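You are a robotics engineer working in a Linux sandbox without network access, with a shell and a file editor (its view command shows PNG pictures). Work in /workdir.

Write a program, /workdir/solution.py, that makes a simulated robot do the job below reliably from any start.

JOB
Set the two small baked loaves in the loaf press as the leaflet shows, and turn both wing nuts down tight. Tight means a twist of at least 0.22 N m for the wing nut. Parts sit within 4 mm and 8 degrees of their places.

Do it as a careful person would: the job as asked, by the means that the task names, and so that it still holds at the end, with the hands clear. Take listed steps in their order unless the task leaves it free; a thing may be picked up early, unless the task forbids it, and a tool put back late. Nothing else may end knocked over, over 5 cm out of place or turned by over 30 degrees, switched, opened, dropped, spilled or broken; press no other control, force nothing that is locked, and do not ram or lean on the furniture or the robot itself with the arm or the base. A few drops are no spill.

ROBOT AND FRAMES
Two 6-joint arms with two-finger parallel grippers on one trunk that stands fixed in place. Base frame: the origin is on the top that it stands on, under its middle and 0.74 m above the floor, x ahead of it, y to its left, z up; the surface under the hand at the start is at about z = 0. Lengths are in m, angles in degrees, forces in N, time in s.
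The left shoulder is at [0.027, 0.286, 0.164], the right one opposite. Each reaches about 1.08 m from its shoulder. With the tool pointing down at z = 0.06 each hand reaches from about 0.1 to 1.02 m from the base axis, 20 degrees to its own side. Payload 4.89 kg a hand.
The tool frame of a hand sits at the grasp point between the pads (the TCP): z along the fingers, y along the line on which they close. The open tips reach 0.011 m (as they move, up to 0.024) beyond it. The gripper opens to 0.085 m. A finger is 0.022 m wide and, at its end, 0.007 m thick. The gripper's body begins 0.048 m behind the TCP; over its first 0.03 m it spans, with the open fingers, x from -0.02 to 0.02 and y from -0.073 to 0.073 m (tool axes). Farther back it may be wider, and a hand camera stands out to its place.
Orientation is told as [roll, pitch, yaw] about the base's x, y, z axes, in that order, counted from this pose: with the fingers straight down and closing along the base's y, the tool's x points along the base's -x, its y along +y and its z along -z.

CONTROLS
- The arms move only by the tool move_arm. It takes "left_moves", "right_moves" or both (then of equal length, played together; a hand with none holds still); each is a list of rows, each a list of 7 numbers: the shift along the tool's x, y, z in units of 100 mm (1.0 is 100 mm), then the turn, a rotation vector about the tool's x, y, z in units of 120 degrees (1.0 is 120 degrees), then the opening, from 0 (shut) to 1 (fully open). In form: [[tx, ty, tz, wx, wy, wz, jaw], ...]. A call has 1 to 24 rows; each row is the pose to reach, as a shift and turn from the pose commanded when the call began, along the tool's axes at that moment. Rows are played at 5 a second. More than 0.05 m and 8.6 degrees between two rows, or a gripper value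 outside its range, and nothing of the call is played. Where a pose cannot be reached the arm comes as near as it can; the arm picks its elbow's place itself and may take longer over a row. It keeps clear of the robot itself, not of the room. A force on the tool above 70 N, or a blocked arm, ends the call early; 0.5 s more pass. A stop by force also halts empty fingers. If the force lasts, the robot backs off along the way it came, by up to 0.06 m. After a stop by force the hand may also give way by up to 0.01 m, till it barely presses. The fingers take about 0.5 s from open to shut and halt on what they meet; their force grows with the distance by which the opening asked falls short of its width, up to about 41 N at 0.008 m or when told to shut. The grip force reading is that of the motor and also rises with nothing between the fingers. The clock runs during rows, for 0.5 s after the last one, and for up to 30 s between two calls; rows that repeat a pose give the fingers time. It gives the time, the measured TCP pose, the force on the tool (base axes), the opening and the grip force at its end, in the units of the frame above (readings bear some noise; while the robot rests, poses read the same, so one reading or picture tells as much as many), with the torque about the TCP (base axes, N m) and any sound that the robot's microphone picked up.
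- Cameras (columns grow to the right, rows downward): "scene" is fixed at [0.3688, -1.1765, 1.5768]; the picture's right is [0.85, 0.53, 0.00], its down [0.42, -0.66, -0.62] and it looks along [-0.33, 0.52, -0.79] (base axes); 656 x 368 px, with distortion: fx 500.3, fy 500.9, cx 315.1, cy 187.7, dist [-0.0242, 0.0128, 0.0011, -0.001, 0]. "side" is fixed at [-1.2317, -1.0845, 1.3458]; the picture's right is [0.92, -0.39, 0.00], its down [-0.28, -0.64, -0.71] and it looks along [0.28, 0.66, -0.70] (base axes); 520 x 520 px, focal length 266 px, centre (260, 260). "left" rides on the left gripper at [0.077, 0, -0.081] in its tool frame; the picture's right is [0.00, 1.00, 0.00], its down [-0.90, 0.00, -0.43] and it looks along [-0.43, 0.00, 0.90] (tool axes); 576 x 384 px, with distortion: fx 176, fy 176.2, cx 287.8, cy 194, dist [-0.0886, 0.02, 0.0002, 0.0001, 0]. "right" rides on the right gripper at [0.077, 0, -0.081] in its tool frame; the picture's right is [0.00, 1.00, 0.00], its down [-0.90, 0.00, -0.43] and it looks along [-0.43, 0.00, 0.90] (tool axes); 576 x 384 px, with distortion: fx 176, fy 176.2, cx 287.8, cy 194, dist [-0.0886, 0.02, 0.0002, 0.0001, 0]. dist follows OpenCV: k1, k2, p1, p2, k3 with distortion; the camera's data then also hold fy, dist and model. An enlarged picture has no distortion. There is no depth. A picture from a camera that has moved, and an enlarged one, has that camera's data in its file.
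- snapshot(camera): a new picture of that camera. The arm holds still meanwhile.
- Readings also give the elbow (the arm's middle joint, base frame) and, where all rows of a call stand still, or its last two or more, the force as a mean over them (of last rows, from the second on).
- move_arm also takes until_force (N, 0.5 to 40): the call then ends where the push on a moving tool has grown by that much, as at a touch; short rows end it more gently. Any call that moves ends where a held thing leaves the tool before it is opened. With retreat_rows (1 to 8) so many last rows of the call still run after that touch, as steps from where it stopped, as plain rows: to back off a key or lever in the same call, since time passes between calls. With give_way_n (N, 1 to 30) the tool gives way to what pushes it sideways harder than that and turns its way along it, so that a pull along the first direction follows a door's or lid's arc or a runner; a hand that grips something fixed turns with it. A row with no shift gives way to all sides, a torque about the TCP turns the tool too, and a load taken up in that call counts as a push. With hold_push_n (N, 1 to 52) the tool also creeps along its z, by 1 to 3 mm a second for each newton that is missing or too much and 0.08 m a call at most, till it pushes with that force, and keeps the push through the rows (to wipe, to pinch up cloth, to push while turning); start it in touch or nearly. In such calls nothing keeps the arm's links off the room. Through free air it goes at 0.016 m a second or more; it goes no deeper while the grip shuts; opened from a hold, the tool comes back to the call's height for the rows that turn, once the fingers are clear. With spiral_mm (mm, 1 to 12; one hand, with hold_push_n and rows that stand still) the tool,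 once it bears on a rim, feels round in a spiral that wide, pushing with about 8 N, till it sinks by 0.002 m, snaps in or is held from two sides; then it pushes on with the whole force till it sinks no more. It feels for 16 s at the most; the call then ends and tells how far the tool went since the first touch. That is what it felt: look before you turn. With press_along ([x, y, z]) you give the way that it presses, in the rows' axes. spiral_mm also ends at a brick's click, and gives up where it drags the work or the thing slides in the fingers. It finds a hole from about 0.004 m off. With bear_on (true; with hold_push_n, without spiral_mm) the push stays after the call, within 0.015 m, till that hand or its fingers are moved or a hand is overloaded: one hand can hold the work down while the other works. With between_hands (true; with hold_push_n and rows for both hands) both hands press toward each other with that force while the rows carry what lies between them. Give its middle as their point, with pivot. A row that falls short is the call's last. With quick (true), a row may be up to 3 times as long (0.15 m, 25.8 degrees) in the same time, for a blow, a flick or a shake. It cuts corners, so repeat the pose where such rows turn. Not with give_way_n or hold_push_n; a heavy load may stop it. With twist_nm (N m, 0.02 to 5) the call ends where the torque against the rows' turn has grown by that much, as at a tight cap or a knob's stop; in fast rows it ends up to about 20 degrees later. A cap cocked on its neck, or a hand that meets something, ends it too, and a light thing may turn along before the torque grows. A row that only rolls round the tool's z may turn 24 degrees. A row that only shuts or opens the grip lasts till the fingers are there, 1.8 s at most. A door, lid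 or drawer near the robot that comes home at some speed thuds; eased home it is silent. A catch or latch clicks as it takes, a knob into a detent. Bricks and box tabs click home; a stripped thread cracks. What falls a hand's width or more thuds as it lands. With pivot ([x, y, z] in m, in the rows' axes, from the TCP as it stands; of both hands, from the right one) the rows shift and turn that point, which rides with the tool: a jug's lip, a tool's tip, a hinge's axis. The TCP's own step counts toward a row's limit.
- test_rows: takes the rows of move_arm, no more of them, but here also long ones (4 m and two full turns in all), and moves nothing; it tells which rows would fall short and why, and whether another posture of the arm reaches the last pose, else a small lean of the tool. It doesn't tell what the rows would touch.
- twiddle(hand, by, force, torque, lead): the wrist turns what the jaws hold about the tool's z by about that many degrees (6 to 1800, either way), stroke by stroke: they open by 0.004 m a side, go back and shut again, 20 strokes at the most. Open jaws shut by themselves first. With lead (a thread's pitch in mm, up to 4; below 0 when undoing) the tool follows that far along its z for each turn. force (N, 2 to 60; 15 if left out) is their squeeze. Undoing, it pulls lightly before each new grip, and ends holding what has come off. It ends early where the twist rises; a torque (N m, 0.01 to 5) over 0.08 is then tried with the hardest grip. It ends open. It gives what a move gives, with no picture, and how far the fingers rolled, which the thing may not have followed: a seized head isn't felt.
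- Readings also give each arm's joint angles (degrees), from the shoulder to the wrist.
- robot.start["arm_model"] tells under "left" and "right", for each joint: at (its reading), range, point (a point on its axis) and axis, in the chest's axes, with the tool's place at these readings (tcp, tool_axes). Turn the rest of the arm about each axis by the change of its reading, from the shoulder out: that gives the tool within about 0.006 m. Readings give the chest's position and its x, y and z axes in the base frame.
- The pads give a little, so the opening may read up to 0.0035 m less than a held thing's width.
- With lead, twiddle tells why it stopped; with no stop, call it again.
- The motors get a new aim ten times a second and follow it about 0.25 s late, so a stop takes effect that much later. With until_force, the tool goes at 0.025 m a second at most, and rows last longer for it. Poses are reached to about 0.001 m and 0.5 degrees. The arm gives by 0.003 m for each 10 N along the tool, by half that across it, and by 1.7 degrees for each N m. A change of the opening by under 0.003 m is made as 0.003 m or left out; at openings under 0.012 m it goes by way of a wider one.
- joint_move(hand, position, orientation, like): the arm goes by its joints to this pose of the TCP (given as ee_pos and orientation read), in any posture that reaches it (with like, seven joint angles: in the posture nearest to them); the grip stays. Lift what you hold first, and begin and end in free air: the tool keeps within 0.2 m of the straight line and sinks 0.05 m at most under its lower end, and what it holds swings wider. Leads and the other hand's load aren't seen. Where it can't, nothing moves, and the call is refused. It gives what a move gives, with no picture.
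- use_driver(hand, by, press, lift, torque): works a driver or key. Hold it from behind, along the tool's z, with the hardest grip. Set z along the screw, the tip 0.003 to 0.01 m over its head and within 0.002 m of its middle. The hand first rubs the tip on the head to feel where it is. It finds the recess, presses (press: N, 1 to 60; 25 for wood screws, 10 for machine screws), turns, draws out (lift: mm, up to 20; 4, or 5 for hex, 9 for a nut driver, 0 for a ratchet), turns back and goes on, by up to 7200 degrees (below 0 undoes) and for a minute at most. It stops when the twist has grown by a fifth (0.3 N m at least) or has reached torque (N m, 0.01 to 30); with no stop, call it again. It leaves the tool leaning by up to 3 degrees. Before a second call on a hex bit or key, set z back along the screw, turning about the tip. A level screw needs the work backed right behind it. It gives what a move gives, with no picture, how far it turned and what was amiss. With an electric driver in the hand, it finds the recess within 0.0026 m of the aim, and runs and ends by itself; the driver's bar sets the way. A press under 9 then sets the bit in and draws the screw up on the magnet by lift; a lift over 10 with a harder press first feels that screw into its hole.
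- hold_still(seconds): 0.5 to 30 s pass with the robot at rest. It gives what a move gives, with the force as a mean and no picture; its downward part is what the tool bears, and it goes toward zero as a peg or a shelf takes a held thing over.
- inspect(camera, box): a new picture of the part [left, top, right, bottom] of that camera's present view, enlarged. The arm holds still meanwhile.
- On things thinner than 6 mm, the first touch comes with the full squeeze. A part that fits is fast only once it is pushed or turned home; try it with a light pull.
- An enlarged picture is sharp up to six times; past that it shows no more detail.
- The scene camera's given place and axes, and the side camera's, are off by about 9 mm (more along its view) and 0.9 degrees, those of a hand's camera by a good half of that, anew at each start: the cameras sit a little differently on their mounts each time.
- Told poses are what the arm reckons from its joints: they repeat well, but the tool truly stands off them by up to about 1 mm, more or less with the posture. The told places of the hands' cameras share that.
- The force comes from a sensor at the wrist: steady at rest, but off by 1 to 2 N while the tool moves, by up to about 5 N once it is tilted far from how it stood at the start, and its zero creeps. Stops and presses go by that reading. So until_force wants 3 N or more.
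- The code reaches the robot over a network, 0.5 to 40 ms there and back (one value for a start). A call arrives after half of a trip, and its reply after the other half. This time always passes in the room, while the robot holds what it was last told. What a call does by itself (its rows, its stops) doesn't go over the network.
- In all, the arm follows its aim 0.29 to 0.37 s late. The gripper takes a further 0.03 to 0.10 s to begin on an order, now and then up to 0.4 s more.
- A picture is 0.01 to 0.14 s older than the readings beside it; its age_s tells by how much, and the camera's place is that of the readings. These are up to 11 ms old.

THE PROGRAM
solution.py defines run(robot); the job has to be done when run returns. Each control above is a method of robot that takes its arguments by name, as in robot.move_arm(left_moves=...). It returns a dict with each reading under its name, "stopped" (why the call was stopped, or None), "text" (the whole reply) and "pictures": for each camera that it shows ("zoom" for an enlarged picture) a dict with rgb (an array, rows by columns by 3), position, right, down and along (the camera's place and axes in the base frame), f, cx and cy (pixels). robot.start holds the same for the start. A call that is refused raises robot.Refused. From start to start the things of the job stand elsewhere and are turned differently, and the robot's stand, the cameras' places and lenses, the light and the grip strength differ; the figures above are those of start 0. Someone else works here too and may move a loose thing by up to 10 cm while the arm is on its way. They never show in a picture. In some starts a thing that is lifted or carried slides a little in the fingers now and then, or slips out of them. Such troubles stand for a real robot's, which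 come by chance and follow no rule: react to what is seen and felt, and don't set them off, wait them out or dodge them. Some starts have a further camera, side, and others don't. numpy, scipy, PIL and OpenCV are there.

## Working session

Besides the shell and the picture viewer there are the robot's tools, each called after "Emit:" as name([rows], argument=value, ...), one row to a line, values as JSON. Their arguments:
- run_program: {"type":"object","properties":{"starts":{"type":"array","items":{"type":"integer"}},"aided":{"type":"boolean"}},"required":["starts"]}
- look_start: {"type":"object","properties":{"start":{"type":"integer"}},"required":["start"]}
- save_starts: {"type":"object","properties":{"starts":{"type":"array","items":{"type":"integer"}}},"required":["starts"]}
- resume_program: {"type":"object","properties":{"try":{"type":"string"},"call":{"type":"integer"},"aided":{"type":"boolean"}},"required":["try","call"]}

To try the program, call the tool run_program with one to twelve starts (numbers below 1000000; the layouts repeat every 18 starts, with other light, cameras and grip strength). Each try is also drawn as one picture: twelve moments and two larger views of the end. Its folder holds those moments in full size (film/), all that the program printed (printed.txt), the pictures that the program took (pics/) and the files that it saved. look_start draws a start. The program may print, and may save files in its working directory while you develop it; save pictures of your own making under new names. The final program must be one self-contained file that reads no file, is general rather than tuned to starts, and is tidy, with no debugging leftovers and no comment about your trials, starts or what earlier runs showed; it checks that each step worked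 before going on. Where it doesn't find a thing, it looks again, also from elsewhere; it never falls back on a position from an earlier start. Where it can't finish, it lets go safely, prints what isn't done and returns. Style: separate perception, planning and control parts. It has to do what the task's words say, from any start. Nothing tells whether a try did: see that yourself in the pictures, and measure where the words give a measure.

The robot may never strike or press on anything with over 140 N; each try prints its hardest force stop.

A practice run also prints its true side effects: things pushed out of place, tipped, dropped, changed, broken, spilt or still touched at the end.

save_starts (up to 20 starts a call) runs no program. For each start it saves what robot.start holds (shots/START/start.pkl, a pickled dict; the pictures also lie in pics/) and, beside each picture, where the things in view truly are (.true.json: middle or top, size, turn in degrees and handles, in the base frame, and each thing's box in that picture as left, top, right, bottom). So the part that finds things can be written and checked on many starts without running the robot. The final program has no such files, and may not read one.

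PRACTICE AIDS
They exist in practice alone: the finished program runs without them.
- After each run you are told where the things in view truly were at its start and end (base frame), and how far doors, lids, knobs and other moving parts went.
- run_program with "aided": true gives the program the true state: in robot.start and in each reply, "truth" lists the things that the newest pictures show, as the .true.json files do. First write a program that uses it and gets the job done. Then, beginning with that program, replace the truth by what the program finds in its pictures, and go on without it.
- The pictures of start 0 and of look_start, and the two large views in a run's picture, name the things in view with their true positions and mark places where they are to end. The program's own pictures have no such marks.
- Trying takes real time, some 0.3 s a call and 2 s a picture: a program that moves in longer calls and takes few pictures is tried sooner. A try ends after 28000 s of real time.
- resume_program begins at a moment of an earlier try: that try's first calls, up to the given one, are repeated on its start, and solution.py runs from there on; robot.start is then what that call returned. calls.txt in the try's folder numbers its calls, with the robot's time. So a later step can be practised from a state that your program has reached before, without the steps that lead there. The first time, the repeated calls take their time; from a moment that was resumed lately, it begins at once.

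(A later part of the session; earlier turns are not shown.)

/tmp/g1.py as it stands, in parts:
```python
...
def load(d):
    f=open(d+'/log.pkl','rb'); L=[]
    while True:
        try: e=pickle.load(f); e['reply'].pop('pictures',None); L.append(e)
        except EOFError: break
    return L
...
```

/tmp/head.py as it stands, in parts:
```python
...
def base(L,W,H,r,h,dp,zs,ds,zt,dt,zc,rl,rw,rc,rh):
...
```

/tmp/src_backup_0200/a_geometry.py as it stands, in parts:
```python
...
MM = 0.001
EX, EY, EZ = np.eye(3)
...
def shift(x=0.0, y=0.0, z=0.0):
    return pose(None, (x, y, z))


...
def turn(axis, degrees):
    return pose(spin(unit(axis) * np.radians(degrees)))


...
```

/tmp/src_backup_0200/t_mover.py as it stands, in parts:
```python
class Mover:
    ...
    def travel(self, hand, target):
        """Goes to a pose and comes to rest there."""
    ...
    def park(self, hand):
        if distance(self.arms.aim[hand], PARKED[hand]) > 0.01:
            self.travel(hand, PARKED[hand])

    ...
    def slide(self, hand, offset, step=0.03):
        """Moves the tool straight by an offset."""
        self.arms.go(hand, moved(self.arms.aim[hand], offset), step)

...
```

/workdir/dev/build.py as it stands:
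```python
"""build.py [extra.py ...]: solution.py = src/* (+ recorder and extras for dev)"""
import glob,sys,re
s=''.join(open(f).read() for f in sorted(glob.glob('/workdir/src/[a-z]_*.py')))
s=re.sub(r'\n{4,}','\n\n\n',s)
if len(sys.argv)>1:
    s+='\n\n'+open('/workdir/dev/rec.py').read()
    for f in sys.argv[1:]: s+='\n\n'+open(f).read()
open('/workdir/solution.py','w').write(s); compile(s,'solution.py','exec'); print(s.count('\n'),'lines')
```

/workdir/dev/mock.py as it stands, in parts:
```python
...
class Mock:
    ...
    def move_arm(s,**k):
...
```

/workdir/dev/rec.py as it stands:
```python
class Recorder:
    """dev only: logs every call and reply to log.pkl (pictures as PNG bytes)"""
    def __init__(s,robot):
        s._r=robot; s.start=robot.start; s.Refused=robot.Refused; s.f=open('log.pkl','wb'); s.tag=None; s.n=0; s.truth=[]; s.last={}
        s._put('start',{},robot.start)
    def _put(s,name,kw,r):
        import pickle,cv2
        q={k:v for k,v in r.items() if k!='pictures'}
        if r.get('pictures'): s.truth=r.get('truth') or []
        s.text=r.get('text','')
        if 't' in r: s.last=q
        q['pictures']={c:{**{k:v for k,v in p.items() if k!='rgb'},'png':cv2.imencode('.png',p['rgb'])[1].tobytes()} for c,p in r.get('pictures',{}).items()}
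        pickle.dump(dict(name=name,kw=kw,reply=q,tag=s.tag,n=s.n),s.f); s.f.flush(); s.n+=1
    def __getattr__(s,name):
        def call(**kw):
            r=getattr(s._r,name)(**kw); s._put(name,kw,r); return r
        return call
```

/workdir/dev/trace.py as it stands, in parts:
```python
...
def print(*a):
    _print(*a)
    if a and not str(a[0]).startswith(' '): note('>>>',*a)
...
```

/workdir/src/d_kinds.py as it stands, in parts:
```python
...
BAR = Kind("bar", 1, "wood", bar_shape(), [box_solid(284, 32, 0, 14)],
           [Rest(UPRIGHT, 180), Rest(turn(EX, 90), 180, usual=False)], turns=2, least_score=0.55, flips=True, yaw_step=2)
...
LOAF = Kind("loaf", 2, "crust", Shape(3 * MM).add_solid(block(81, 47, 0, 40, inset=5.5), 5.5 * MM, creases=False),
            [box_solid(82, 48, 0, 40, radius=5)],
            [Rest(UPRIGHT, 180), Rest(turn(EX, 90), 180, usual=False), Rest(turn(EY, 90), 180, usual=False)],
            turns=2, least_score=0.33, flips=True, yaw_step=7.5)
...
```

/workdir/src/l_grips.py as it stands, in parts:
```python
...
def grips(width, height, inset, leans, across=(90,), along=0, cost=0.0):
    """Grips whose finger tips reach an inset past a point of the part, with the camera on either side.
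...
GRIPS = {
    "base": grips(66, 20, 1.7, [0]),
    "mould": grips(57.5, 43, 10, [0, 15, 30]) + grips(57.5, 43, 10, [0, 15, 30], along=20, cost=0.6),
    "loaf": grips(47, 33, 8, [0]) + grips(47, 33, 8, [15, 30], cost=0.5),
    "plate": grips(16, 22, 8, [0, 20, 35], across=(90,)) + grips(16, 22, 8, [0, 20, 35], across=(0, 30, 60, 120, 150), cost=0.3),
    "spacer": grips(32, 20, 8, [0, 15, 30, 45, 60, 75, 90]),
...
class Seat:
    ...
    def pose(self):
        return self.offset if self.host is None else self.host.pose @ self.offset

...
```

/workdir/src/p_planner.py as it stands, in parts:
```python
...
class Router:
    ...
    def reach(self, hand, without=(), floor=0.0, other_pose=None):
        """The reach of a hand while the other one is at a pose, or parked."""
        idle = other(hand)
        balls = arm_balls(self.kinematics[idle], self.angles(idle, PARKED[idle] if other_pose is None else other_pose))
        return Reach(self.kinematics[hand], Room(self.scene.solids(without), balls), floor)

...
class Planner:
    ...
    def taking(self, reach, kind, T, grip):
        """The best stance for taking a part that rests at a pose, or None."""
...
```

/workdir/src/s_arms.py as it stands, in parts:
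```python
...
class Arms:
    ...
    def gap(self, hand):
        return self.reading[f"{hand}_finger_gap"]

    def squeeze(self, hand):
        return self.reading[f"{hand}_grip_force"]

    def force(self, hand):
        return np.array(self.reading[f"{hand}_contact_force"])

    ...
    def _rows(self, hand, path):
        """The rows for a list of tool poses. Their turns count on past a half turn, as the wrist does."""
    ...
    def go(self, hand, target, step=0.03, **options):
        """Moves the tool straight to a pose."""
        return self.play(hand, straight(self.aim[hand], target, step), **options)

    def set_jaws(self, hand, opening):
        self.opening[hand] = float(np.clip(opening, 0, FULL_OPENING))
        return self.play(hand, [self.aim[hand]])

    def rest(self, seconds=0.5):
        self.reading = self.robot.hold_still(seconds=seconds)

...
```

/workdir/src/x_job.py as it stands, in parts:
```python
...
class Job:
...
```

```bash
cd /workdir; cat > /tmp/r2.py <<'E'
import pickle,glob,sys,numpy as np,re
def recs(d):
    f=open(d+'/log.pkl','rb')
    while True:
        try: yield pickle.load(f)
        except EOFError: return
t0=0;k=0
for r in recs('/workdir/runs/017_start64'):
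    q=r['reply']
    if r['name']=='move_arm' and q['t']-t0>5 and len((r['kw'].get('left_moves') or r['kw'].get('right_moves')))==1:
        k+=1
        if k<3: print(r['n'],r['kw'],q['text'],sorted(q))
        else: print(r['n'],r['kw'],q['t']-t0)
    if 't' in q: t0=q['t']
E
python3 /tmp/r2.py
```

```text
310 {'right_moves': [[0.0, 0.0, 0.0, 0.0, 0.0, 0.0, 0.15294117647058825]]} t: 370.6
left_ee_pos: [0.2999, 0.2601, 0.5597]
left_orientation: [0.0, 0.0, -90.1]
left_contact_force: [0.3, -0.3, -0.5]
left_mean force: [0.41, -0.28, -0.49]
left_ft_torque: [0.03, 0.04, -0.02]
left_finger_gap: 0.0665
left_grip_force: 0.1
left_joint angles: [5.9, -21.2, 0.0, 73.2, 52.0, 90.0, -84.1]
left_elbow: [-0.0937, 0.429, 0.5601]
right_ee_pos: [0.4985, -0.2451, 0.0495]
right_orientation: [0.3, 0.1, 52.4]
right_contact_force: [-0.1, -0.4, 0.2]
right_mean force: [-0.04, -0.27, 0.31]
right_ft_torque: [0.03, -0.02, 0.01]
right_finger_gap: 0.0161
right_grip_force: 5.5
right_joint angles: [5.2, 11.9, 0.0, 125.4, 137.0, 89.9, -47.1]
right_elbow: [0.147, -0.4049, 0.5799]
right joints allow a turn about the tool's z of: [220.0, -120.0]
chest position: [-0.0001, 0.0001, 0.1639]
chest axes: [[1.0, 0.0, 0.0], [0.0, 1.0, 0.0], [0.0, 0.0, 1.0]] ['chest axes', 'chest position', 'left_contact_force', 'left_ee_pos', 'left_elbow', 'left_finger_gap', 'left_ft_torque', 'left_grip_force', 'left_joint angles', 'left_mean force', 'left_orientation', 'pictures', "right joints allow a turn about the tool's z of", 'right_contact_force', 'right_ee_pos', 'right_elbow', 'right_finger_gap', 'right_ft_torque', 'right_grip_force', 'right_joint angles', 'right_mean force', 'right_orientation', 'stopped', 't', 'text', 'truth']
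395 {'left_moves': [[0.0, 0.0, 0.0, 0.0, 0.0, 0.0, 0.3411764705882353]]} t: 474.9
left_ee_pos: [0.2375, 0.3074, 0.0469]
left_orientation: [0.1, 15.2, -2.8]
left_contact_force: [0.6, -0.5, 0.1]
left_mean force: [0.53, -0.49, 0.2]
left_ft_torque: [0.05, 0.07, -0.03]
left_finger_gap: 0.0304
left_grip_force: 1.9
left_joint angles: [-4.3, -23.4, 0.0, 152.6, 114.1, 92.0, -6.9]
left_elbow: [-0.108, 0.4, 0.5539]
right_ee_pos: [0.3013, -0.2591, 0.5604]
right_orientation: [0.2, -0.1, 90.0]
right_contact_force: [-0.4, 0.0, -0.1]
right_mean force: [-0.06, -0.15, -0.2]
right_ft_torque: [-0.01, -0.03, 0.01]
right_finger_gap: 0.0248
right_grip_force: 0.0
right_joint angles: [6.1, -20.8, 0.0, 72.8, 51.8, 89.9, -84.0]
right_elbow: [-0.0911, -0.429, 0.5609]
left joints allow a turn about the tool's z of: [160.0, -180.0]
chest position: [-0.0001, 0.0001, 0.1639]
chest axes: [[1.0, 0.0, 0.0], [0.0, 1.0, 0.0], [0.0, 0.0, 1.0]] ['chest axes', 'chest position', "left joints allow a turn about the tool's z of", 'left_contact_force', 'left_ee_pos', 'left_elbow', 'left_finger_gap', 'left_ft_torque', 'left_grip_force', 'left_joint angles', 'left_mean force', 'left_orientation', 'pictures', 'right_contact_force', 'right_ee_pos', 'right_elbow', 'right_finger_gap', 'right_ft_torque', 'right_grip_force', 'right_joint angles', 'right_mean force', 'right_orientation', 'stopped', 't', 'text', 'truth']
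428 {'left_moves': [[0.0, 0.0, 0.0, 0.0, 0.0, 0.0, 0.3411764705882353]]} 5.7999999999999545
460 {'left_moves': [[0.0, 0.0, 0.0, 0.0, 0.0, 0.0, 0.3411764705882353]]} 5.7999999999999545
491 {'left_moves': [[0.0, 0.0, 0.0, 0.0, 0.0, 0.0, 0.24705882352941178]]} 5.7000000000000455
522 {'left_moves': [[0.0, 0.0, 0.0, 0.0, 0.0, 0.0, 0.24705882352941178]]} 5.7999999999999545
579 {'left_moves': [[0.0, 0.0, 0.0, 0.0, 0.0, 0.0, 0.4588235294117647]]} 5.7000000000000455
667 {'right_moves': [[0.0, 0.0, 0.0, 0.0, 0.0, 0.0, 0.4588235294117647]]} 5.699999999999932
```

```bash
cd /workdir; cat > dev/e13.py <<'E'
import pickle,time,random
def run(robot):
    job=Job(robot); A=job.arms; M=job.mover; L=[]; h='right'; sg=[1]; out=open('o.txt','w')
    def rec(tag):
        r=A.reading; out.write(f"{tag}>{A.gap(h)*1e3:.1f}/{A.squeeze(h):.1f}{'!' if r['stopped'] else ''}({r['t']-rec.t:.1f}) "); rec.t=r['t']
    rec.t=0
    def still(a): A.set_jaws(h,a*MM)
    def moving(*seq):
        rows=[]; base=A.aim[h]
        for i,a in enumerate(seq):
            A.opening[h]=a*MM; T=base@shift(x=0.0015*((len(seq)-i+1)%2)*sg[0]) if len(seq)>1 else base@shift(x=0.0015*sg[0]); rows+=A._rows(h,[T])[h+'_moves']
        A.reading=robot.move_arm(right_moves=rows); A.aim[h]=T; sg[0]*=-1
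    M.park('left')
    t=[t for t in robot.start['truth'] if 'bar' in t['name']][0]
    T=shift(*t['centre'])@turn(EZ,t['yaw'])@shift(z=-0.007)
    st=job.planner.taking(M.router.reach(h),BAR,T,GRIPS['bar'][1])
    A.opening[h]=0.046; M.travel(h,st.above); A.go(h,st.tool,0.01); A.rest(); home=A.aim[h]
    still(0); rec('shut'); out.write('\n')
    V={'still':lambda a:still(a),'mv1':lambda a:moving(a),'mv9':lambda a:moving(*[a]*9),'back':lambda a:moving(a-3.5,a,a,a,a),'relax':lambda a:moving(a-1.2,a-1.2,a,a,a)}
    for name,f in V.items():
        for e in (0.3,0.7,1.1,1.5,2,3):
            out.write(f'{name} e{e}: ')
            for c in range(2):
                still(42); A.go(h,home); rec.t=A.reading['t']; f(32-e); rec(''); A.rest(1); rec('r')
            out.write('\n')
    still(46); M.slide(h,0.07*EZ)
    for k,t in enumerate([t for t in robot.start['truth'] if 'baked loaf' in t['name']]):
        T=shift(*t['centre'])@turn(EZ,t['yaw'])@shift(z=-0.02)
        st=job.planner.taking(M.router.reach(h),LOAF,T,GRIPS['loaf'][0])
        if st is None or t['tilt']>2: continue
        A.opening[h]=0.061; M.travel(h,st.above); A.go(h,st.tool,0.01); A.rest(); home=A.aim[h]; still(52)
        r=A.reading=robot.twiddle(hand=h,by=-8,force=(3,4)[k],lead=-1); rec('twiddle'); out.write(r['text'].split('t: ')[0]+str(r['stopped'])+r['text'][-300:]+'\n'); A.aim[h]=A.pose(h)
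        A.rest(1); rec('r'); still(60); M.slide(h,0.07*EZ)
    out.close()
E
python3 dev/build.py dev/e13.py
```

```text
2420 lines
```

Emit:
run_program(starts=[54,67], aided=true)

```text
start 54: the program ran to its end; ended at 403 s after 272 calls; force stops 0; side effects: pr loaf0 broken; pr loaf1 broken; picture: runs/025_start54/film.png
truly, at the start (base frame, m): press base middle [0.202, 0.012, 0.078], turned -99.0 degrees; press bar middle [0.397, 0.045, 0.019], turned -90.0 degrees; press mould middle [0.463, 0.392, 0.038], turned -85.0 degrees; small baked loaf middle [0.38, -0.195, 0.032], turned -87.0 degrees; pressing plate middle [0.461, -0.141, 0.027], turned -105.0 degrees; wooden spacer middle [0.215, 0.211, 0.027], turned 89.0 degrees; black washer middle [0.47, 0.185, 0.022], turned -90.0 degrees; press mould middle [0.401, 0.278, 0.039], turned 160.0 degrees; small baked loaf middle [0.272, -0.256, 0.032], turned 41.0 degrees; pressing plate middle [0.441, -0.301, 0.025], turned -53.0 degrees; wooden spacer middle [0.237, 0.354, 0.027], turned 123.0 degrees; black washer middle [0.47, 0.13, 0.022], turned -90.0 degrees; wing nut middle [0.47, 0.065, 0.023], turned -90.0 degrees; wing nut middle [0.439, 0.044, 0.02], turned -88.0 degrees; loaf press leaflet middle [0.626, 0.037, 0.133], turned -90.0 degrees; green board middle [0.365, 0.045, 0.013], turned -90.0 degrees
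truly, at the end (base frame, m): press base middle [0.201, 0.012, 0.078], turned -99.0 degrees; press bar middle [0.396, 0.045, 0.019], turned -90.0 degrees; press mould middle [0.463, 0.394, 0.038], turned -86.0 degrees; small baked loaf middle [0.38, -0.195, 0.032], turned -79.0 degrees; pressing plate middle [0.461, -0.141, 0.027], turned -105.0 degrees; wooden spacer middle [0.215, 0.211, 0.027], turned 89.0 degrees; black washer middle [0.47, 0.185, 0.022], turned -90.0 degrees; press mould middle [0.401, 0.278, 0.039], turned 160.0 degrees; small baked loaf middle [0.272, -0.255, 0.032], turned 49.0 degrees; pressing plate middle [0.441, -0.303, 0.025], turned -53.0 degrees; wooden spacer middle [0.237, 0.354, 0.027], turned 123.0 degrees; black washer middle [0.47, 0.13, 0.022], turned -90.0 degrees; wing nut middle [0.47, 0.065, 0.023], turned -90.0 degrees; wing nut middle [0.44, 0.044, 0.02], turned -91.0 degrees; green board middle [0.365, 0.045, 0.013], turned -90.0 degrees

start 67: the program ran to its end; ended at 397 s after 272 calls; force stops 0; side effects: pr loaf0 broken; pr loaf1 broken; picture: runs/025_start67/film.png
truly, at the start (base frame, m): press base middle [0.182, 0.025, 0.077], turned -62.0 degrees; press bar middle [0.397, 0.045, 0.019], turned -90.0 degrees; press mould middle [0.478, 0.398, 0.036], turned -8.0 degrees; small baked loaf middle [0.379, -0.215, 0.032], turned -49.0 degrees; pressing plate middle [0.473, -0.11, 0.027], turned -90.0 degrees; wooden spacer middle [0.232, 0.222, 0.027], turned 140.0 degrees; black washer middle [0.47, 0.185, 0.022], turned -90.0 degrees; press mould middle [0.37, 0.29, 0.039], turned -88.0 degrees; small baked loaf middle [0.248, -0.21, 0.032], turned -34.0 degrees; pressing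 plate middle [0.473, -0.225, 0.027], turned -90.0 degrees; wooden spacer middle [0.171, 0.302, 0.015], turned 97.0 degrees; black washer middle [0.47, 0.13, 0.022], turned -90.0 degrees; wing nut middle [0.35, 0.216, 0.02], turned -2.0 degrees; wing nut middle [0.471, 0.064, 0.02], turned 91.0 degrees; loaf press leaflet middle [0.625, 0.045, 0.133], turned -90.0 degrees; green board middle [0.365, 0.045, 0.013], turned -90.0 degrees
truly, at the end (base frame, m): press base middle [0.181, 0.025, 0.077], turned -62.0 degrees; press bar middle [0.397, 0.048, 0.019], turned -90.0 degrees; press mould middle [0.478, 0.401, 0.036], turned -6.0 degrees; small baked loaf middle [0.378, -0.215, 0.032], turned -41.0 degrees; pressing plate middle [0.473, -0.11, 0.027], turned -90.0 degrees; wooden spacer middle [0.232, 0.222, 0.027], turned 140.0 degrees; black washer middle [0.47, 0.185, 0.022], turned -90.0 degrees; press mould middle [0.37, 0.29, 0.039], turned -88.0 degrees; small baked loaf middle [0.247, -0.21, 0.032], turned -26.0 degrees; pressing plate middle [0.473, -0.225, 0.027], turned -90.0 degrees; wooden spacer middle [0.171, 0.302, 0.015], turned 97.0 degrees; black washer middle [0.47, 0.13, 0.022], turned -90.0 degrees; wing nut middle [0.35, 0.216, 0.02], turned -2.0 degrees; wing nut middle [0.471, 0.063, 0.02], turned 91.0 degrees; green board middle [0.365, 0.045, 0.013], turned -90.0 degrees
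```

```bash
cd /workdir; cat runs/025_start54/o.txt; cat runs/025_start67/o.txt
```

```text
shut>32.0/41.7(15.9) 
still e0.3: >32.0/0.1(1.1) r>32.0/0.1(1.5) >32.0/0.1(1.1) r>32.0/0.2(1.5) 
still e0.7: >32.0/2.4(1.1) r>32.0/3.4(1.5) >32.0/1.0(1.2) r>32.0/0.5(1.5) 
still e1.1: >32.0/3.3(1.1) r>32.0/3.4(1.5) >32.0/5.0(1.2) r>32.0/3.8(1.5) 
still e1.5: >32.0/19.9(1.3) r>32.0/20.5(1.5) >32.0/20.0(1.3) r>32.0/20.1(1.5) 
still e2: >32.0/20.4(1.3) r>32.0/20.1(1.5) >32.0/20.4(1.7) r>32.0/20.4(1.5) 
still e3: >32.0/20.2(1.3) r>32.0/20.1(1.5) >32.0/20.1(1.3) r>32.0/20.7(1.5) 
mv1 e0.3: >32.0/2.0(1.7) r>32.0/2.1(1.5) >32.0/0.2(0.9) r>32.0/0.6(1.5) 
mv1 e0.7: >32.0/4.1(1.7) r>32.0/3.6(1.5) >32.0/0.6(0.9) r>32.0/0.4(1.5) 
mv1 e1.1: >32.0/4.0(1.6) r>32.0/3.8(1.6) >32.0/4.1(0.9) r>32.0/3.8(1.5) 
mv1 e1.5: >32.0/20.2(1.6) r>32.0/20.2(1.5) >32.0/20.5(1.0) r>32.0/20.2(1.5) 
mv1 e2: >32.0/20.1(1.6) r>32.0/19.9(1.5) >32.0/20.3(1.6) r>32.0/20.1(1.5) 
mv1 e3: >32.0/17.1(1.6) r>32.0/16.7(1.5) >32.0/20.1(1.7) r>32.0/20.8(1.5) 
mv9 e0.3: >32.0/1.7(2.7) r>32.0/2.0(1.5) >32.0/0.3(2.7) r>32.0/0.2(1.6) 
mv9 e0.7: >32.0/3.7(2.7) r>32.0/3.7(1.5) >32.0/0.6(2.7) r>32.0/0.9(1.5) 
mv9 e1.1: >32.0/4.1(2.7) r>32.0/3.5(1.5) >32.0/4.3(2.7) r>32.0/4.7(1.5) 
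mv9 e1.5: >32.0/20.0(2.9) r>32.0/19.9(1.5) >32.0/19.3(2.9) r>32.0/19.9(1.5) 
mv9 e2: >32.0/19.7(2.9) r>32.0/19.7(1.5) >32.0/19.9(2.9) r>32.0/19.9(1.5) 
mv9 e3: >32.0/20.0(2.9) r>32.0/20.2(1.6) >32.0/20.6(2.9) r>32.0/19.7(1.5) 
back e0.3: >32.0/1.5(1.9) r>32.0/2.3(1.6) >32.0/1.7(1.9) r>32.0/1.5(1.5) 
back e0.7: >32.0/2.1(1.9) r>32.0/2.4(1.5) >32.0/2.9(1.9) r>32.0/2.5(1.5) 
back e1.1: >32.0/2.2(2.1) r>32.0/1.9(1.5) >32.0/1.8(2.2) r>32.0/2.6(1.5) 
back e1.5: >32.0/19.9(1.9) r>32.0/19.6(1.5) >32.0/19.6(2.1) r>32.0/19.9(1.5) 
back e2: >32.0/20.3(1.9) r>32.0/20.9(1.5) >32.0/20.8(1.9) r>32.0/20.9(1.5) 
back e3: >32.0/21.0(1.9) r>32.0/21.4(1.5) >32.0/21.0(1.9) r>32.0/20.6(1.5) 
relax e0.3: >32.0/1.7(2.8) r>32.0/2.4(1.5) >32.0/1.7(3.0) r>32.0/1.1(1.5) 
relax e0.7: >32.0/1.9(2.9) r>32.0/2.2(1.5) >32.0/1.8(2.8) r>32.0/2.1(1.5) 
relax e1.1: >32.0/1.7(2.9) r>32.0/1.8(1.5) >32.0/2.2(3.0) r>32.0/2.0(1.5) 
relax e1.5: >32.0/19.1(2.1) r>32.0/19.7(1.5) >32.0/20.0(2.1) r>32.0/19.5(1.5) 
relax e2: >32.0/20.1(1.9) r>32.0/20.1(1.5) >32.0/20.2(1.9) r>32.0/20.7(1.5) 
relax e3: >32.0/20.4(1.9) r>32.0/20.5(1.5) >32.0/20.3(2.0) r>32.0/20.7(1.5) 
twiddle>27.5/0.1(19.9) None6, 0.1, 0.01]
right_finger_gap: 0.0275
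right_grip_force: 0.1
right_joint angles: [15.2, -0.1, 0.0, 136.8, 136.6, 90.1, -86.0]
right_elbow: [0.0579, -0.4131, 0.589]
chest position: [0.0001, 0.0001, 0.1638]
chest axes: [[1.0, 0.0, 0.0], [0.0, 1.0, 0.0], [0.0, 0.0, 1.0]]
fingers rolled: -8.0
strokes: 1
r>27.5/0.0(1.5) twiddle>27.5/0.0(18.7) None9, 0.04, 0.0]
right_finger_gap: 0.0275
right_grip_force: 0.0
right_joint angles: [7.7, -23.6, 0.0, 153.3, 129.7, 90.0, -41.3]
right_elbow: [-0.109, -0.436, 0.5539]
chest position: [0.0001, 0.0001, 0.1638]
chest axes: [[1.0, 0.0, 0.0], [0.0, 1.0, 0.0], [0.0, 0.0, 1.0]]
fingers rolled: -8.0
strokes: 1
r>27.5/0.0(1.5) shut>32.1/23.0(15.7) 
still e0.3: >32.1/1.4(1.0) r>32.1/1.5(1.5) >32.1/0.1(1.0) r>32.1/0.1(1.5) 
still e0.7: >32.1/1.4(1.1) r>32.1/2.1(1.5) >32.1/2.9(1.1) r>32.1/2.4(1.5) 
still e1.1: >32.1/2.4(1.1) r>32.1/2.3(1.5) >32.1/2.7(1.0) r>32.1/2.5(1.5) 
still e1.5: >32.1/18.4(1.2) r>32.1/17.6(1.6) >32.1/18.2(1.3) r>32.1/17.6(1.5) 
still e2: >32.1/17.8(1.3) r>32.1/17.4(1.5) >32.1/17.7(1.3) r>32.1/17.8(1.5) 
still e3: >32.1/17.7(1.2) r>32.1/17.4(1.5) >32.1/18.1(1.2) r>32.1/17.6(1.5) 
mv1 e0.3: >32.1/0.7(0.9) r>32.1/0.5(1.5) >32.1/0.3(1.5) r>32.1/0.1(1.5) 
mv1 e0.7: >32.1/2.2(1.5) r>32.1/2.2(1.5) >32.1/2.6(0.9) r>32.1/2.3(1.5) 
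mv1 e1.1: >32.1/2.1(1.5) r>32.1/2.2(1.6) >32.1/2.3(1.5) r>32.1/2.4(1.5) 
mv1 e1.5: >32.1/17.6(0.9) r>32.1/17.7(1.5) >32.1/18.3(0.9) r>32.1/17.5(1.5) 
mv1 e2: >32.1/17.8(1.6) r>32.1/17.7(1.5) >32.1/18.0(1.5) r>32.1/17.9(1.5) 
mv1 e3: >32.1/18.7(0.9) r>32.1/17.5(1.5) >32.1/18.0(1.6) r>32.1/17.5(1.5) 
mv9 e0.3: >32.1/1.2(2.7) r>32.1/0.9(1.5) >32.1/0.2(2.7) r>32.1/0.7(1.5) 
mv9 e0.7: >32.1/2.1(2.7) r>32.1/1.7(1.5) >32.1/1.9(2.6) r>32.1/1.7(1.5) 
mv9 e1.1: >32.1/2.4(2.6) r>32.1/1.9(1.6) >32.1/1.7(2.7) r>32.1/2.2(1.5) 
mv9 e1.5: >32.1/18.7(2.9) r>32.1/18.2(1.5) >32.1/17.9(2.9) r>32.1/17.4(1.5) 
mv9 e2: >32.1/17.6(2.8) r>32.1/17.9(1.5) >32.1/17.6(2.8) r>32.1/18.3(1.5) 
mv9 e3: >32.1/17.5(2.9) r>32.1/18.0(1.5) >32.1/17.5(2.9) r>32.1/17.0(1.5) 
back e0.3: >32.1/0.9(2.1) r>32.1/0.5(1.5) >32.1/1.1(2.1) r>32.1/1.0(1.5) 
back e0.7: >32.1/1.4(2.0) r>32.1/1.1(1.5) >32.1/1.7(2.0) r>32.1/0.5(1.5) 
back e1.1: >32.1/0.5(2.1) r>32.1/0.7(1.5) >32.1/0.9(2.1) r>32.1/1.1(1.5) 
back e1.5: >32.1/17.2(2.8) r>32.1/17.8(1.5) >32.1/17.5(2.8) r>32.1/17.4(1.5) 
back e2: >32.1/18.1(1.9) r>32.1/18.2(1.5) >32.1/17.9(1.9) r>32.1/18.5(1.5) 
back e3: >32.1/18.1(1.9) r>32.1/18.2(1.5) >32.1/17.8(1.8) r>32.1/17.8(1.5) 
relax e0.3: >32.1/1.1(2.7) r>32.1/0.4(1.5) >32.1/1.0(2.7) r>32.1/0.7(1.5) 
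relax e0.7: >32.1/1.4(2.7) r>32.1/1.1(1.5) >32.1/0.8(2.7) r>32.1/1.4(1.5) 
relax e1.1: >32.1/1.4(2.8) r>32.1/0.7(1.5) >32.1/1.4(2.8) r>32.1/1.4(1.5) 
relax e1.5: >32.1/17.4(2.7) r>32.1/17.9(1.5) >32.1/17.3(2.1) r>32.1/17.8(1.5) 
relax e2: >32.1/17.5(2.1) r>32.1/18.2(1.5) >32.1/17.8(2.1) r>32.1/17.8(1.5) 
relax e3: >32.1/17.3(2.1) r>32.1/18.1(1.5) >32.1/17.6(2.0) r>32.1/18.0(1.6) 
twiddle>36.8/0.1(22.0) Nonep: 0.0368
right_grip_force: 0.1
right_joint angles: [12.3, -1.8, 0.0, 138.4, 136.3, 90.2, 53.3]
right_elbow: [0.0461, -0.416, 0.5889]
chest position: [-0.0002, -0.0002, 0.164]
chest axes: [[1.0, 0.0, 0.0], [0.0, 1.0, 0.0], [0.0, 0.0, 1.0]]
head pan, tilt: [12.9, 64.4]
fingers rolled: -8.0
strokes: 1
r>36.8/0.0(1.5) twiddle>34.9/0.0(18.2) Nonep: 0.0349
right_grip_force: 0.0
right_joint angles: [19.6, -20.1, 0.0, 151.7, 131.5, 89.9, 45.8]
right_elbow: [-0.08, -0.463, 0.5629]
chest position: [-0.0002, -0.0002, 0.164]
chest axes: [[1.0, 0.0, 0.0], [0.0, 1.0, 0.0], [0.0, 0.0, 1.0]]
head pan, tilt: [12.9, 64.4]
fingers rolled: -8.0
strokes: 1
r>34.9/0.1(1.5) 
```

```bash
cd /workdir; cat > /tmp/g10.py <<'E'
import pickle,glob,numpy as np,collections
for d in ('runs/020_start60','runs/020_start36'):
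    L=pickle.load(open(d+'/g.pkl','rb')); print(d)
    for i,(lo,s,dd,w,est,c) in enumerate(L[:34]):
        print(lo,f"s{s} d{dd} w{w:.1f} from{c[0][1]:.1f}({c[0][3]:.1f}/{c[0][4]:.1f}) ask{w-dd:.1f}",' '.join(f"{e[3]:.1f}/{e[4]:.1f}{'!' if e[5] else ''}({e[2]-p[2]:.1f})" for p,e in zip(c,c[1:])))
E
python3 /tmp/g10.py
```

```text
runs/020_start60
0 s1 d3 w47.0 from48.0(48.0/0.1) ask44.0 42.9/2.3(1.4) 42.9/2.9(1.0) 42.9/2.8(0.8) 42.9/2.8(1.0)
0 s3.5 d6 w47.2 from50.7(50.9/0.0) ask41.2 41.9/3.5(1.0) 41.9/3.4(1.0) 41.9/3.8(0.8) 41.9/3.1(1.0)
0 s1 d6 w47.3 from48.3(48.6/0.0) ask41.3 42.9/0.6!(1.4) 41.9/5.8(1.0) 40.3/2.4(0.8) 40.6/2.6(1.0)
0 s14 d6 w47.1 from61.1(61.4/0.1) ask41.1 39.0/0.2(1.1) 41.3/1.2(1.0) 41.3/0.7!(0.5) 41.3/1.8(1.0)
0 s3.5 d7.5 w43.4 from46.9(47.4/0.1) ask35.9 36.8/25.7(1.9) 37.1/5.0(1.0) 37.1/4.5(0.7) 37.1/3.6(1.1)
0 s3.5 d3 w43.6 from47.1(46.7/0.1) ask40.6 41.3/0.8!(1.4) 40.6/1.0(1.0) 40.6/0.3(0.8) 40.6/1.1(1.0)
0 s14 d4.5 w41.9 from55.9(56.0/0.0) ask37.4 36.8/4.4(1.2) 36.8/4.6(1.0) 36.8/4.3(0.8) 36.8/3.9(1.0)
0 s1 d7.5 w42.4 from43.4(43.5/0.1) ask34.9 36.5/5.3(0.9) 36.5/4.8(1.1) 36.5/5.1(0.8) 36.5/5.3(1.0)
0 s14 d7.5 w43.1 from57.1(57.3/0.1) ask35.6 36.8/4.4(1.2) 36.8/4.8(1.0) 36.8/4.4(0.8) 36.8/4.6(1.0)
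0 s3.5 d4.5 w43.4 from46.9(46.7/0.0) ask38.9 39.7/2.2(1.0) 39.7/1.6(1.0) 39.7/1.9(0.8) 39.7/2.2(1.0)
0 s1 d4.5 w43.3 from44.3(44.5/0.0) ask38.8 39.0/2.6(1.0) 39.0/2.6(1.0) 39.0/2.5(0.8) 39.0/1.6(1.0)
0 s14 d3 w43.1 from57.1(57.3/0.1) ask40.1 40.6/1.3(1.0) 40.6/1.1(1.0) 40.6/1.1(0.8) 40.6/0.9(1.0)
0 s3.5 d3 w42.9 from46.4(46.7/0.0) ask39.9 40.3/1.9(0.8) 40.0/1.5(1.0) 40.0/1.8(0.8) 40.0/1.8(1.0)
0 s14 d7.5 w42.9 from56.9(57.3/0.1) ask35.4 36.8/4.9(1.0) 36.8/4.6(1.0) 36.8/4.7(0.8) 36.8/4.7(1.1)
0 s1 d3 w43.3 from44.3(44.8/0.0) ask40.3 39.7/1.8(1.0) 39.7/2.4(1.0) 39.7/2.5(0.8) 39.7/1.9(1.0)
0 s1 d7.5 w43.4 from44.4(44.8/0.2) ask35.9 37.1/4.0(1.0) 37.1/4.5(1.0) 37.1/4.3(0.8) 37.1/4.5(1.0)
0 s14 d4.5 w43.6 from57.6(57.9/0.1) ask39.1 39.7/2.0(1.0) 39.7/1.6(1.0) 39.7/2.2(0.8) 39.7/2.3(1.0)
0 s14 d6 w43.5 from57.5(57.6/0.0) ask37.5 38.4/1.0!(1.5) 38.1/1.6(1.1) 38.1/1.8(0.8) 38.1/1.2(1.0)
0 s1 d6 w40.7 from41.7(41.9/0.1) ask34.7 33.6/6.5(1.2) 33.9/6.7(1.0) 33.6/6.7(0.8) 33.6/6.6(1.0)
0 s1 d4.5 w41.7 from42.7(42.9/0.0) ask37.2 36.8/2.3(1.2) 36.8/2.7(1.0) 36.8/2.2(0.8) 36.8/2.6(1.0)
0 s3.5 d4.5 w41.5 from45.0(44.8/0.0) ask37.0 37.8/2.2(1.2) 37.8/1.9(1.0) 37.8/1.5(0.8) 37.8/2.4(1.0)
0 s14 d3 w41.4 from55.4(55.7/0.1) ask38.4 37.1/2.1(1.2) 37.1/2.2(1.0) 37.1/1.8(0.8) 37.1/1.8(1.0)
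0 s3.5 d7.5 w41.1 from44.6(45.1/0.0) ask33.6 34.9/4.9(1.0) 34.9/4.9(1.0) 34.9/4.8(0.8) 34.9/4.5(1.0)
0 s3.5 d6 w41.5 from45.0(44.8/0.0) ask35.5 36.5/2.2!(1.4) 36.5/1.7(1.0) 36.5/0.9(0.8) 36.5/1.5(1.0)
0 s3.5 d4.5 w38.8 from42.3(42.2/0.1) ask34.3 35.2/2.4(1.0) 35.2/3.0(1.0) 35.2/2.2(0.8) 35.2/3.3(1.0)
0 s1 d7.5 w39.1 from40.1(40.0/0.1) ask31.6 32.6/5.6(1.0) 32.6/5.6(1.0) 32.6/5.6(0.8) 32.6/5.4(1.0)
0 s3.5 d3 w39.8 from43.3(44.2/0.0) ask36.8 36.5/1.9(1.2) 36.5/1.7(1.0) 36.5/2.0(0.8) 36.5/1.7(1.0)
0 s14 d7.5 w39.7 from53.7(53.8/0.1) ask32.2 34.9/0.5!(1.6) 31.7/2.9(1.0) 32.0/3.4(0.8) 31.7/3.2(1.0)
0 s14 d6 w37.0 from51.0(50.9/0.1) ask31.0 32.0/3.2(1.0) 32.0/3.4(1.0) 32.0/3.4(0.7) 32.0/3.2(1.1)
0 s1 d6 w37.1 from38.1(37.8/0.2) ask31.1 32.0/3.5(1.0) 32.0/3.2(1.0) 32.0/3.3(0.8) 32.0/2.8(1.0)
0 s1 d4.5 w37.1 from38.1(38.1/0.1) ask32.6 32.3/3.3(1.4) 32.3/2.9(1.0) 32.3/2.7(0.8) 32.3/2.2(1.0)
0 s1 d3 w37.0 from38.0(38.4/0.1) ask34.0 33.6/1.4(1.1) 33.6/1.9(1.1) 33.6/1.6(0.8) 33.6/1.7(1.0)
0 s14 d3 w36.9 from50.9(50.9/0.1) ask33.9 33.9/1.1(1.4) 33.9/1.3(1.0) 33.9/1.4(0.8) 33.9/1.4(1.0)
0 s3.5 d6 w36.7 from40.2(40.0/0.0) ask30.7 30.1/5.1!(1.5) 29.4/4.3(1.0) 29.4/4.0(0.8) 29.4/4.1(1.0)
runs/020_start36
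0 s14 d6 w47.0 from61.0(61.1/0.0) ask41.0 41.3/0.5!(1.6) 41.3/1.0(1.0) 41.3/1.5(0.8) 41.3/1.2(1.1)
0 s3.5 d4.5 w43.4 from46.9(47.4/0.2) ask38.9 40.0/1.1!(1.5) 46.7/3.4(1.0) 37.8/3.0(0.9) 37.8/1.8(1.0)
0 s14 d7.5 w43.1 from57.1(57.6/0.1) ask35.6 36.8/3.5(1.1) 36.8/3.9(1.0) 36.8/3.8(0.9) 36.8/3.7(1.0)
0 s1 d3 w43.1 from44.1(44.2/0.0) ask40.1 40.0/0.5(1.5) 40.0/0.5(1.0) 40.0/0.6(0.9) 40.0/0.6(1.0)
0 s3.5 d6 w41.6 from45.1(45.1/0.0) ask35.6 37.1/0.6!(1.5) 35.8/0.8(1.0) 36.5/1.0(0.9) 36.5/0.8(1.0)
0 s1 d7.5 w37.9 from38.9(39.0/0.0) ask30.4 32.0/5.6(1.1) 32.0/5.4(1.0) 32.0/5.0(0.8) 32.0/5.2(1.1)
0 s3.5 d3 w38.6 from42.1(41.9/0.1) ask35.6 35.5/1.6(1.3) 35.5/1.8(1.0) 35.5/1.9(0.9) 35.5/1.2(1.0)
0 s14 d4.5 w38.5 from52.5(52.5/0.0) ask34.0 33.3/4.1(1.2) 33.3/4.3(1.0) 33.3/4.1(0.9) 33.3/3.7(1.0)
0 s1 d6 w38.9 from39.9(40.0/0.1) ask32.9 33.3/2.0!(1.6) 33.3/2.0(1.0) 33.3/2.3(0.9) 33.3/1.7(1.0)
0 s14 d3 w36.6 from50.6(51.2/0.2) ask33.6 33.6/1.9(1.3) 33.6/1.7(1.0) 33.6/1.6(0.9) 33.6/1.5(1.0)
0 s1 d4.5 w36.5 from37.5(37.8/0.1) ask32.0 31.7/2.9(1.2) 31.7/3.1(1.0) 31.7/3.4(0.9) 31.7/3.1(1.0)
0 s3.5 d7.5 w36.7 from40.2(40.3/0.1) ask29.2 29.1/9.0(1.3) 29.1/8.9(1.0) 28.8/9.0(0.8) 28.8/8.6(1.1)
0 s14 d3 w38.4 from52.4(52.8/0.1) ask35.4 35.8/0.6(1.1) 35.8/0.5(1.0) 35.8/0.7(0.9) 35.8/0.3(1.0)
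0 s14 d7.5 w36.9 from50.9(50.9/0.0) ask29.4 28.8/9.0(1.5) 28.8/9.3(1.0) 28.8/9.2(0.9) 28.8/8.9(1.0)
0 s1 d7.5 w38.7 from39.7(39.7/0.1) ask31.2 30.4/5.2(1.2) 30.4/4.8(1.0) 30.4/5.1(0.9) 30.4/5.4(1.0)
0 s3.5 d3 w38.7 from42.2(41.9/0.0) ask35.7 36.5/0.3(0.8) 36.5/0.3(1.0) 36.5/0.2(0.9) 36.5/0.3(1.0)
0 s1 d3 w37.2 from38.2(38.4/0.1) ask34.2 34.6/0.7(1.5) 34.6/1.3(1.0) 34.6/1.0(0.9) 34.6/0.4(1.0)
0 s14 d6 w36.9 from50.9(51.5/0.1) ask30.9 31.7/3.5(1.1) 31.7/3.2(1.0) 31.7/3.2(0.8) 31.7/2.9(1.0)
0 s14 d4.5 w36.9 from50.9(50.6/0.0) ask32.4 33.9/1.4!(1.5) 32.3/12.5(1.0) 33.3/1.6!(0.8) 33.3/1.4(1.0)
0 s1 d6 w38.2 from39.2(38.7/0.1) ask32.2 32.3/1.8(1.0) 32.3/1.4(1.0) 32.3/1.2(0.9) 32.3/1.8(1.0)
1 s14 d4.5 w47.0 from61.0(61.4/0.0) ask42.5 42.2/0.2(1.1) 42.2/0.1(1.0) 42.2/0.2(0.8) 42.2/0.1(1.1)
1 s1 d6 w45.5 from46.5(46.4/0.1) ask39.5 39.7/0.1(1.1) 39.7/0.0(1.0) 39.7/0.0(0.9) 39.7/0.0(1.0)
1 s14 d6 w44.0 from58.0(58.2/0.1) ask38.0 38.4/0.0(1.0) 38.4/0.0(1.1) 38.4/0.0(0.8) 38.4/0.1(1.0)
1 s3.5 d4.5 w42.5 from46.0(46.4/0.1) ask38.0 38.4/0.0(1.1) 38.4/0.1(1.0) 38.4/0.1(0.8) 38.4/0.1(1.1)
1 s3.5 d3 w41.0 from44.5(44.5/0.0) ask38.0 38.4/0.1(1.1) 38.4/0.0(1.0) 38.4/0.0(0.9) 38.4/0.1(1.0)
1 s1 d3 w39.5 from40.5(40.3/0.1) ask36.5 36.5/0.0(0.8) 36.5/0.1(1.1) 36.5/0.0(0.8) 36.5/0.1(1.0)
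1 s1 d7.5 w38.0 from39.0(39.7/0.1) ask30.5 30.4/0.0(1.1) 30.4/0.2(1.0) 30.4/0.1(0.9) 30.4/0.1(1.0)
1 s14 d3 w36.5 from50.5(50.6/0.0) ask33.5 33.6/0.0(1.0) 33.6/0.0(1.0) 33.6/0.1(0.9) 33.6/0.1(1.0)
```

```bash
cd /workdir; python3 - <<'E'
import json,glob
for f in sorted(glob.glob('shots/*/pics/*scene*.true.json'))[:4]:
    j=json.load(open(f)); j=j if isinstance(j,list) else j.get('things',j)
    print([ (t['name'],t.get('size')) for t in j if 'baked' in t['name']])
E
cat > dev/e11.py <<'E'
import pickle,time,random
def run(robot):
    job=Job(robot); A=job.arms; M=job.mover; L=[]
    loaves=[t for t in robot.start['truth'] if 'baked loaf' in t['name']]
    M.park('left'); h='right'; sg=[1]; cur=[]
    def rec(tag,a): r=A.reading; cur.append((tag,a,r['t'],A.gap(h)*1e3,A.squeeze(h),bool(r['stopped']),A.force(h)[2]))
    def still(a): A.set_jaws(h,a*MM); rec('still',a)
    G=grips(81,33,8,[0],across=(0,))[0]
    for k,t in enumerate(loaves):
        T=shift(*t['centre'])@turn(EZ,t['yaw'])@shift(z=-0.02)
        st=job.planner.taking(M.router.reach(h),LOAF,T,G)
        if st is None or t['tilt']>2: continue
        A.opening[h]=0.085; M.travel(h,st.above)
        tr=robot.snapshot(camera='right')['truth']; t2=min([u for u in tr if 'baked loaf' in u['name']],key=lambda u:np.linalg.norm(np.subtract(u['centre'],t['centre'])))
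        T=shift(*t2['centre'])@turn(EZ,t2['yaw'])@shift(z=-0.02); st=job.planner.taking(M.router.reach(h),LOAF,T,G)
        if st is None: continue
        M.travel(h,st.above)
        A.go(h,st.tool,0.01); A.rest(); home=A.aim[h]
        for a in ([78]*2+[76]*6+[74.5]*6,[75]*7+[73]*7)[k]:
            still(85); A.go(h,home); cur[:]=cur[-1:]
            still(a)
            M.slide(h,0.006*EZ); rec('up',a); A.rest(1); rec('rest',a); A.go(h,home); rec('down',a)
            L.append((k,list(cur)))
        still(85); M.slide(h,0.07*EZ)
    pickle.dump(L,open('g.pkl','wb'))
E
python3 dev/build.py dev/e11.py
cat > /tmp/g7.py <<'E'
import pickle,glob,sys,numpy as np
for d in sorted(glob.glob(f'/workdir/runs/{sys.argv[1]}*')):
    try: L=pickle.load(open(d+'/g.pkl','rb'))
    except Exception as e: print(d,e); continue
    for lo in (0,1):
        C=[c for k,c in L if k==lo]; last=None; s=''
        for c in C:
            if c[1][1]!=last: last=c[1][1]; s+=f' [{last}]'
            s+=f" {c[1][3]-c[1][1]:.1f}/{np.mean([e[4] for e in c[2:]]):.1f}"+('' if abs(c[3][3]-c[1][3])<0.4 else f'>{c[3][3]-c[1][1]:.1f}')+('!' if any(e[5] for e in c[1:]) else '')+(f'T{c[1][2]-c[0][2]:.1f}' if c[1][2]-c[0][2]>2.05 else '')
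        if C: print(d[-2:],s)
E
```

```text
[('small baked loaf', [0.082, 0.048, 0.04]), ('small baked loaf', [0.082, 0.048, 0.04])]
[('small baked loaf', [0.082, 0.048, 0.04]), ('small baked loaf', [0.082, 0.048, 0.04])]
[('small baked loaf', [0.082, 0.048, 0.04]), ('small baked loaf', [0.082, 0.048, 0.04])]
[('small baked loaf', [0.082, 0.048, 0.04]), ('small baked loaf', [0.082, 0.048, 0.04])]
2411 lines
```

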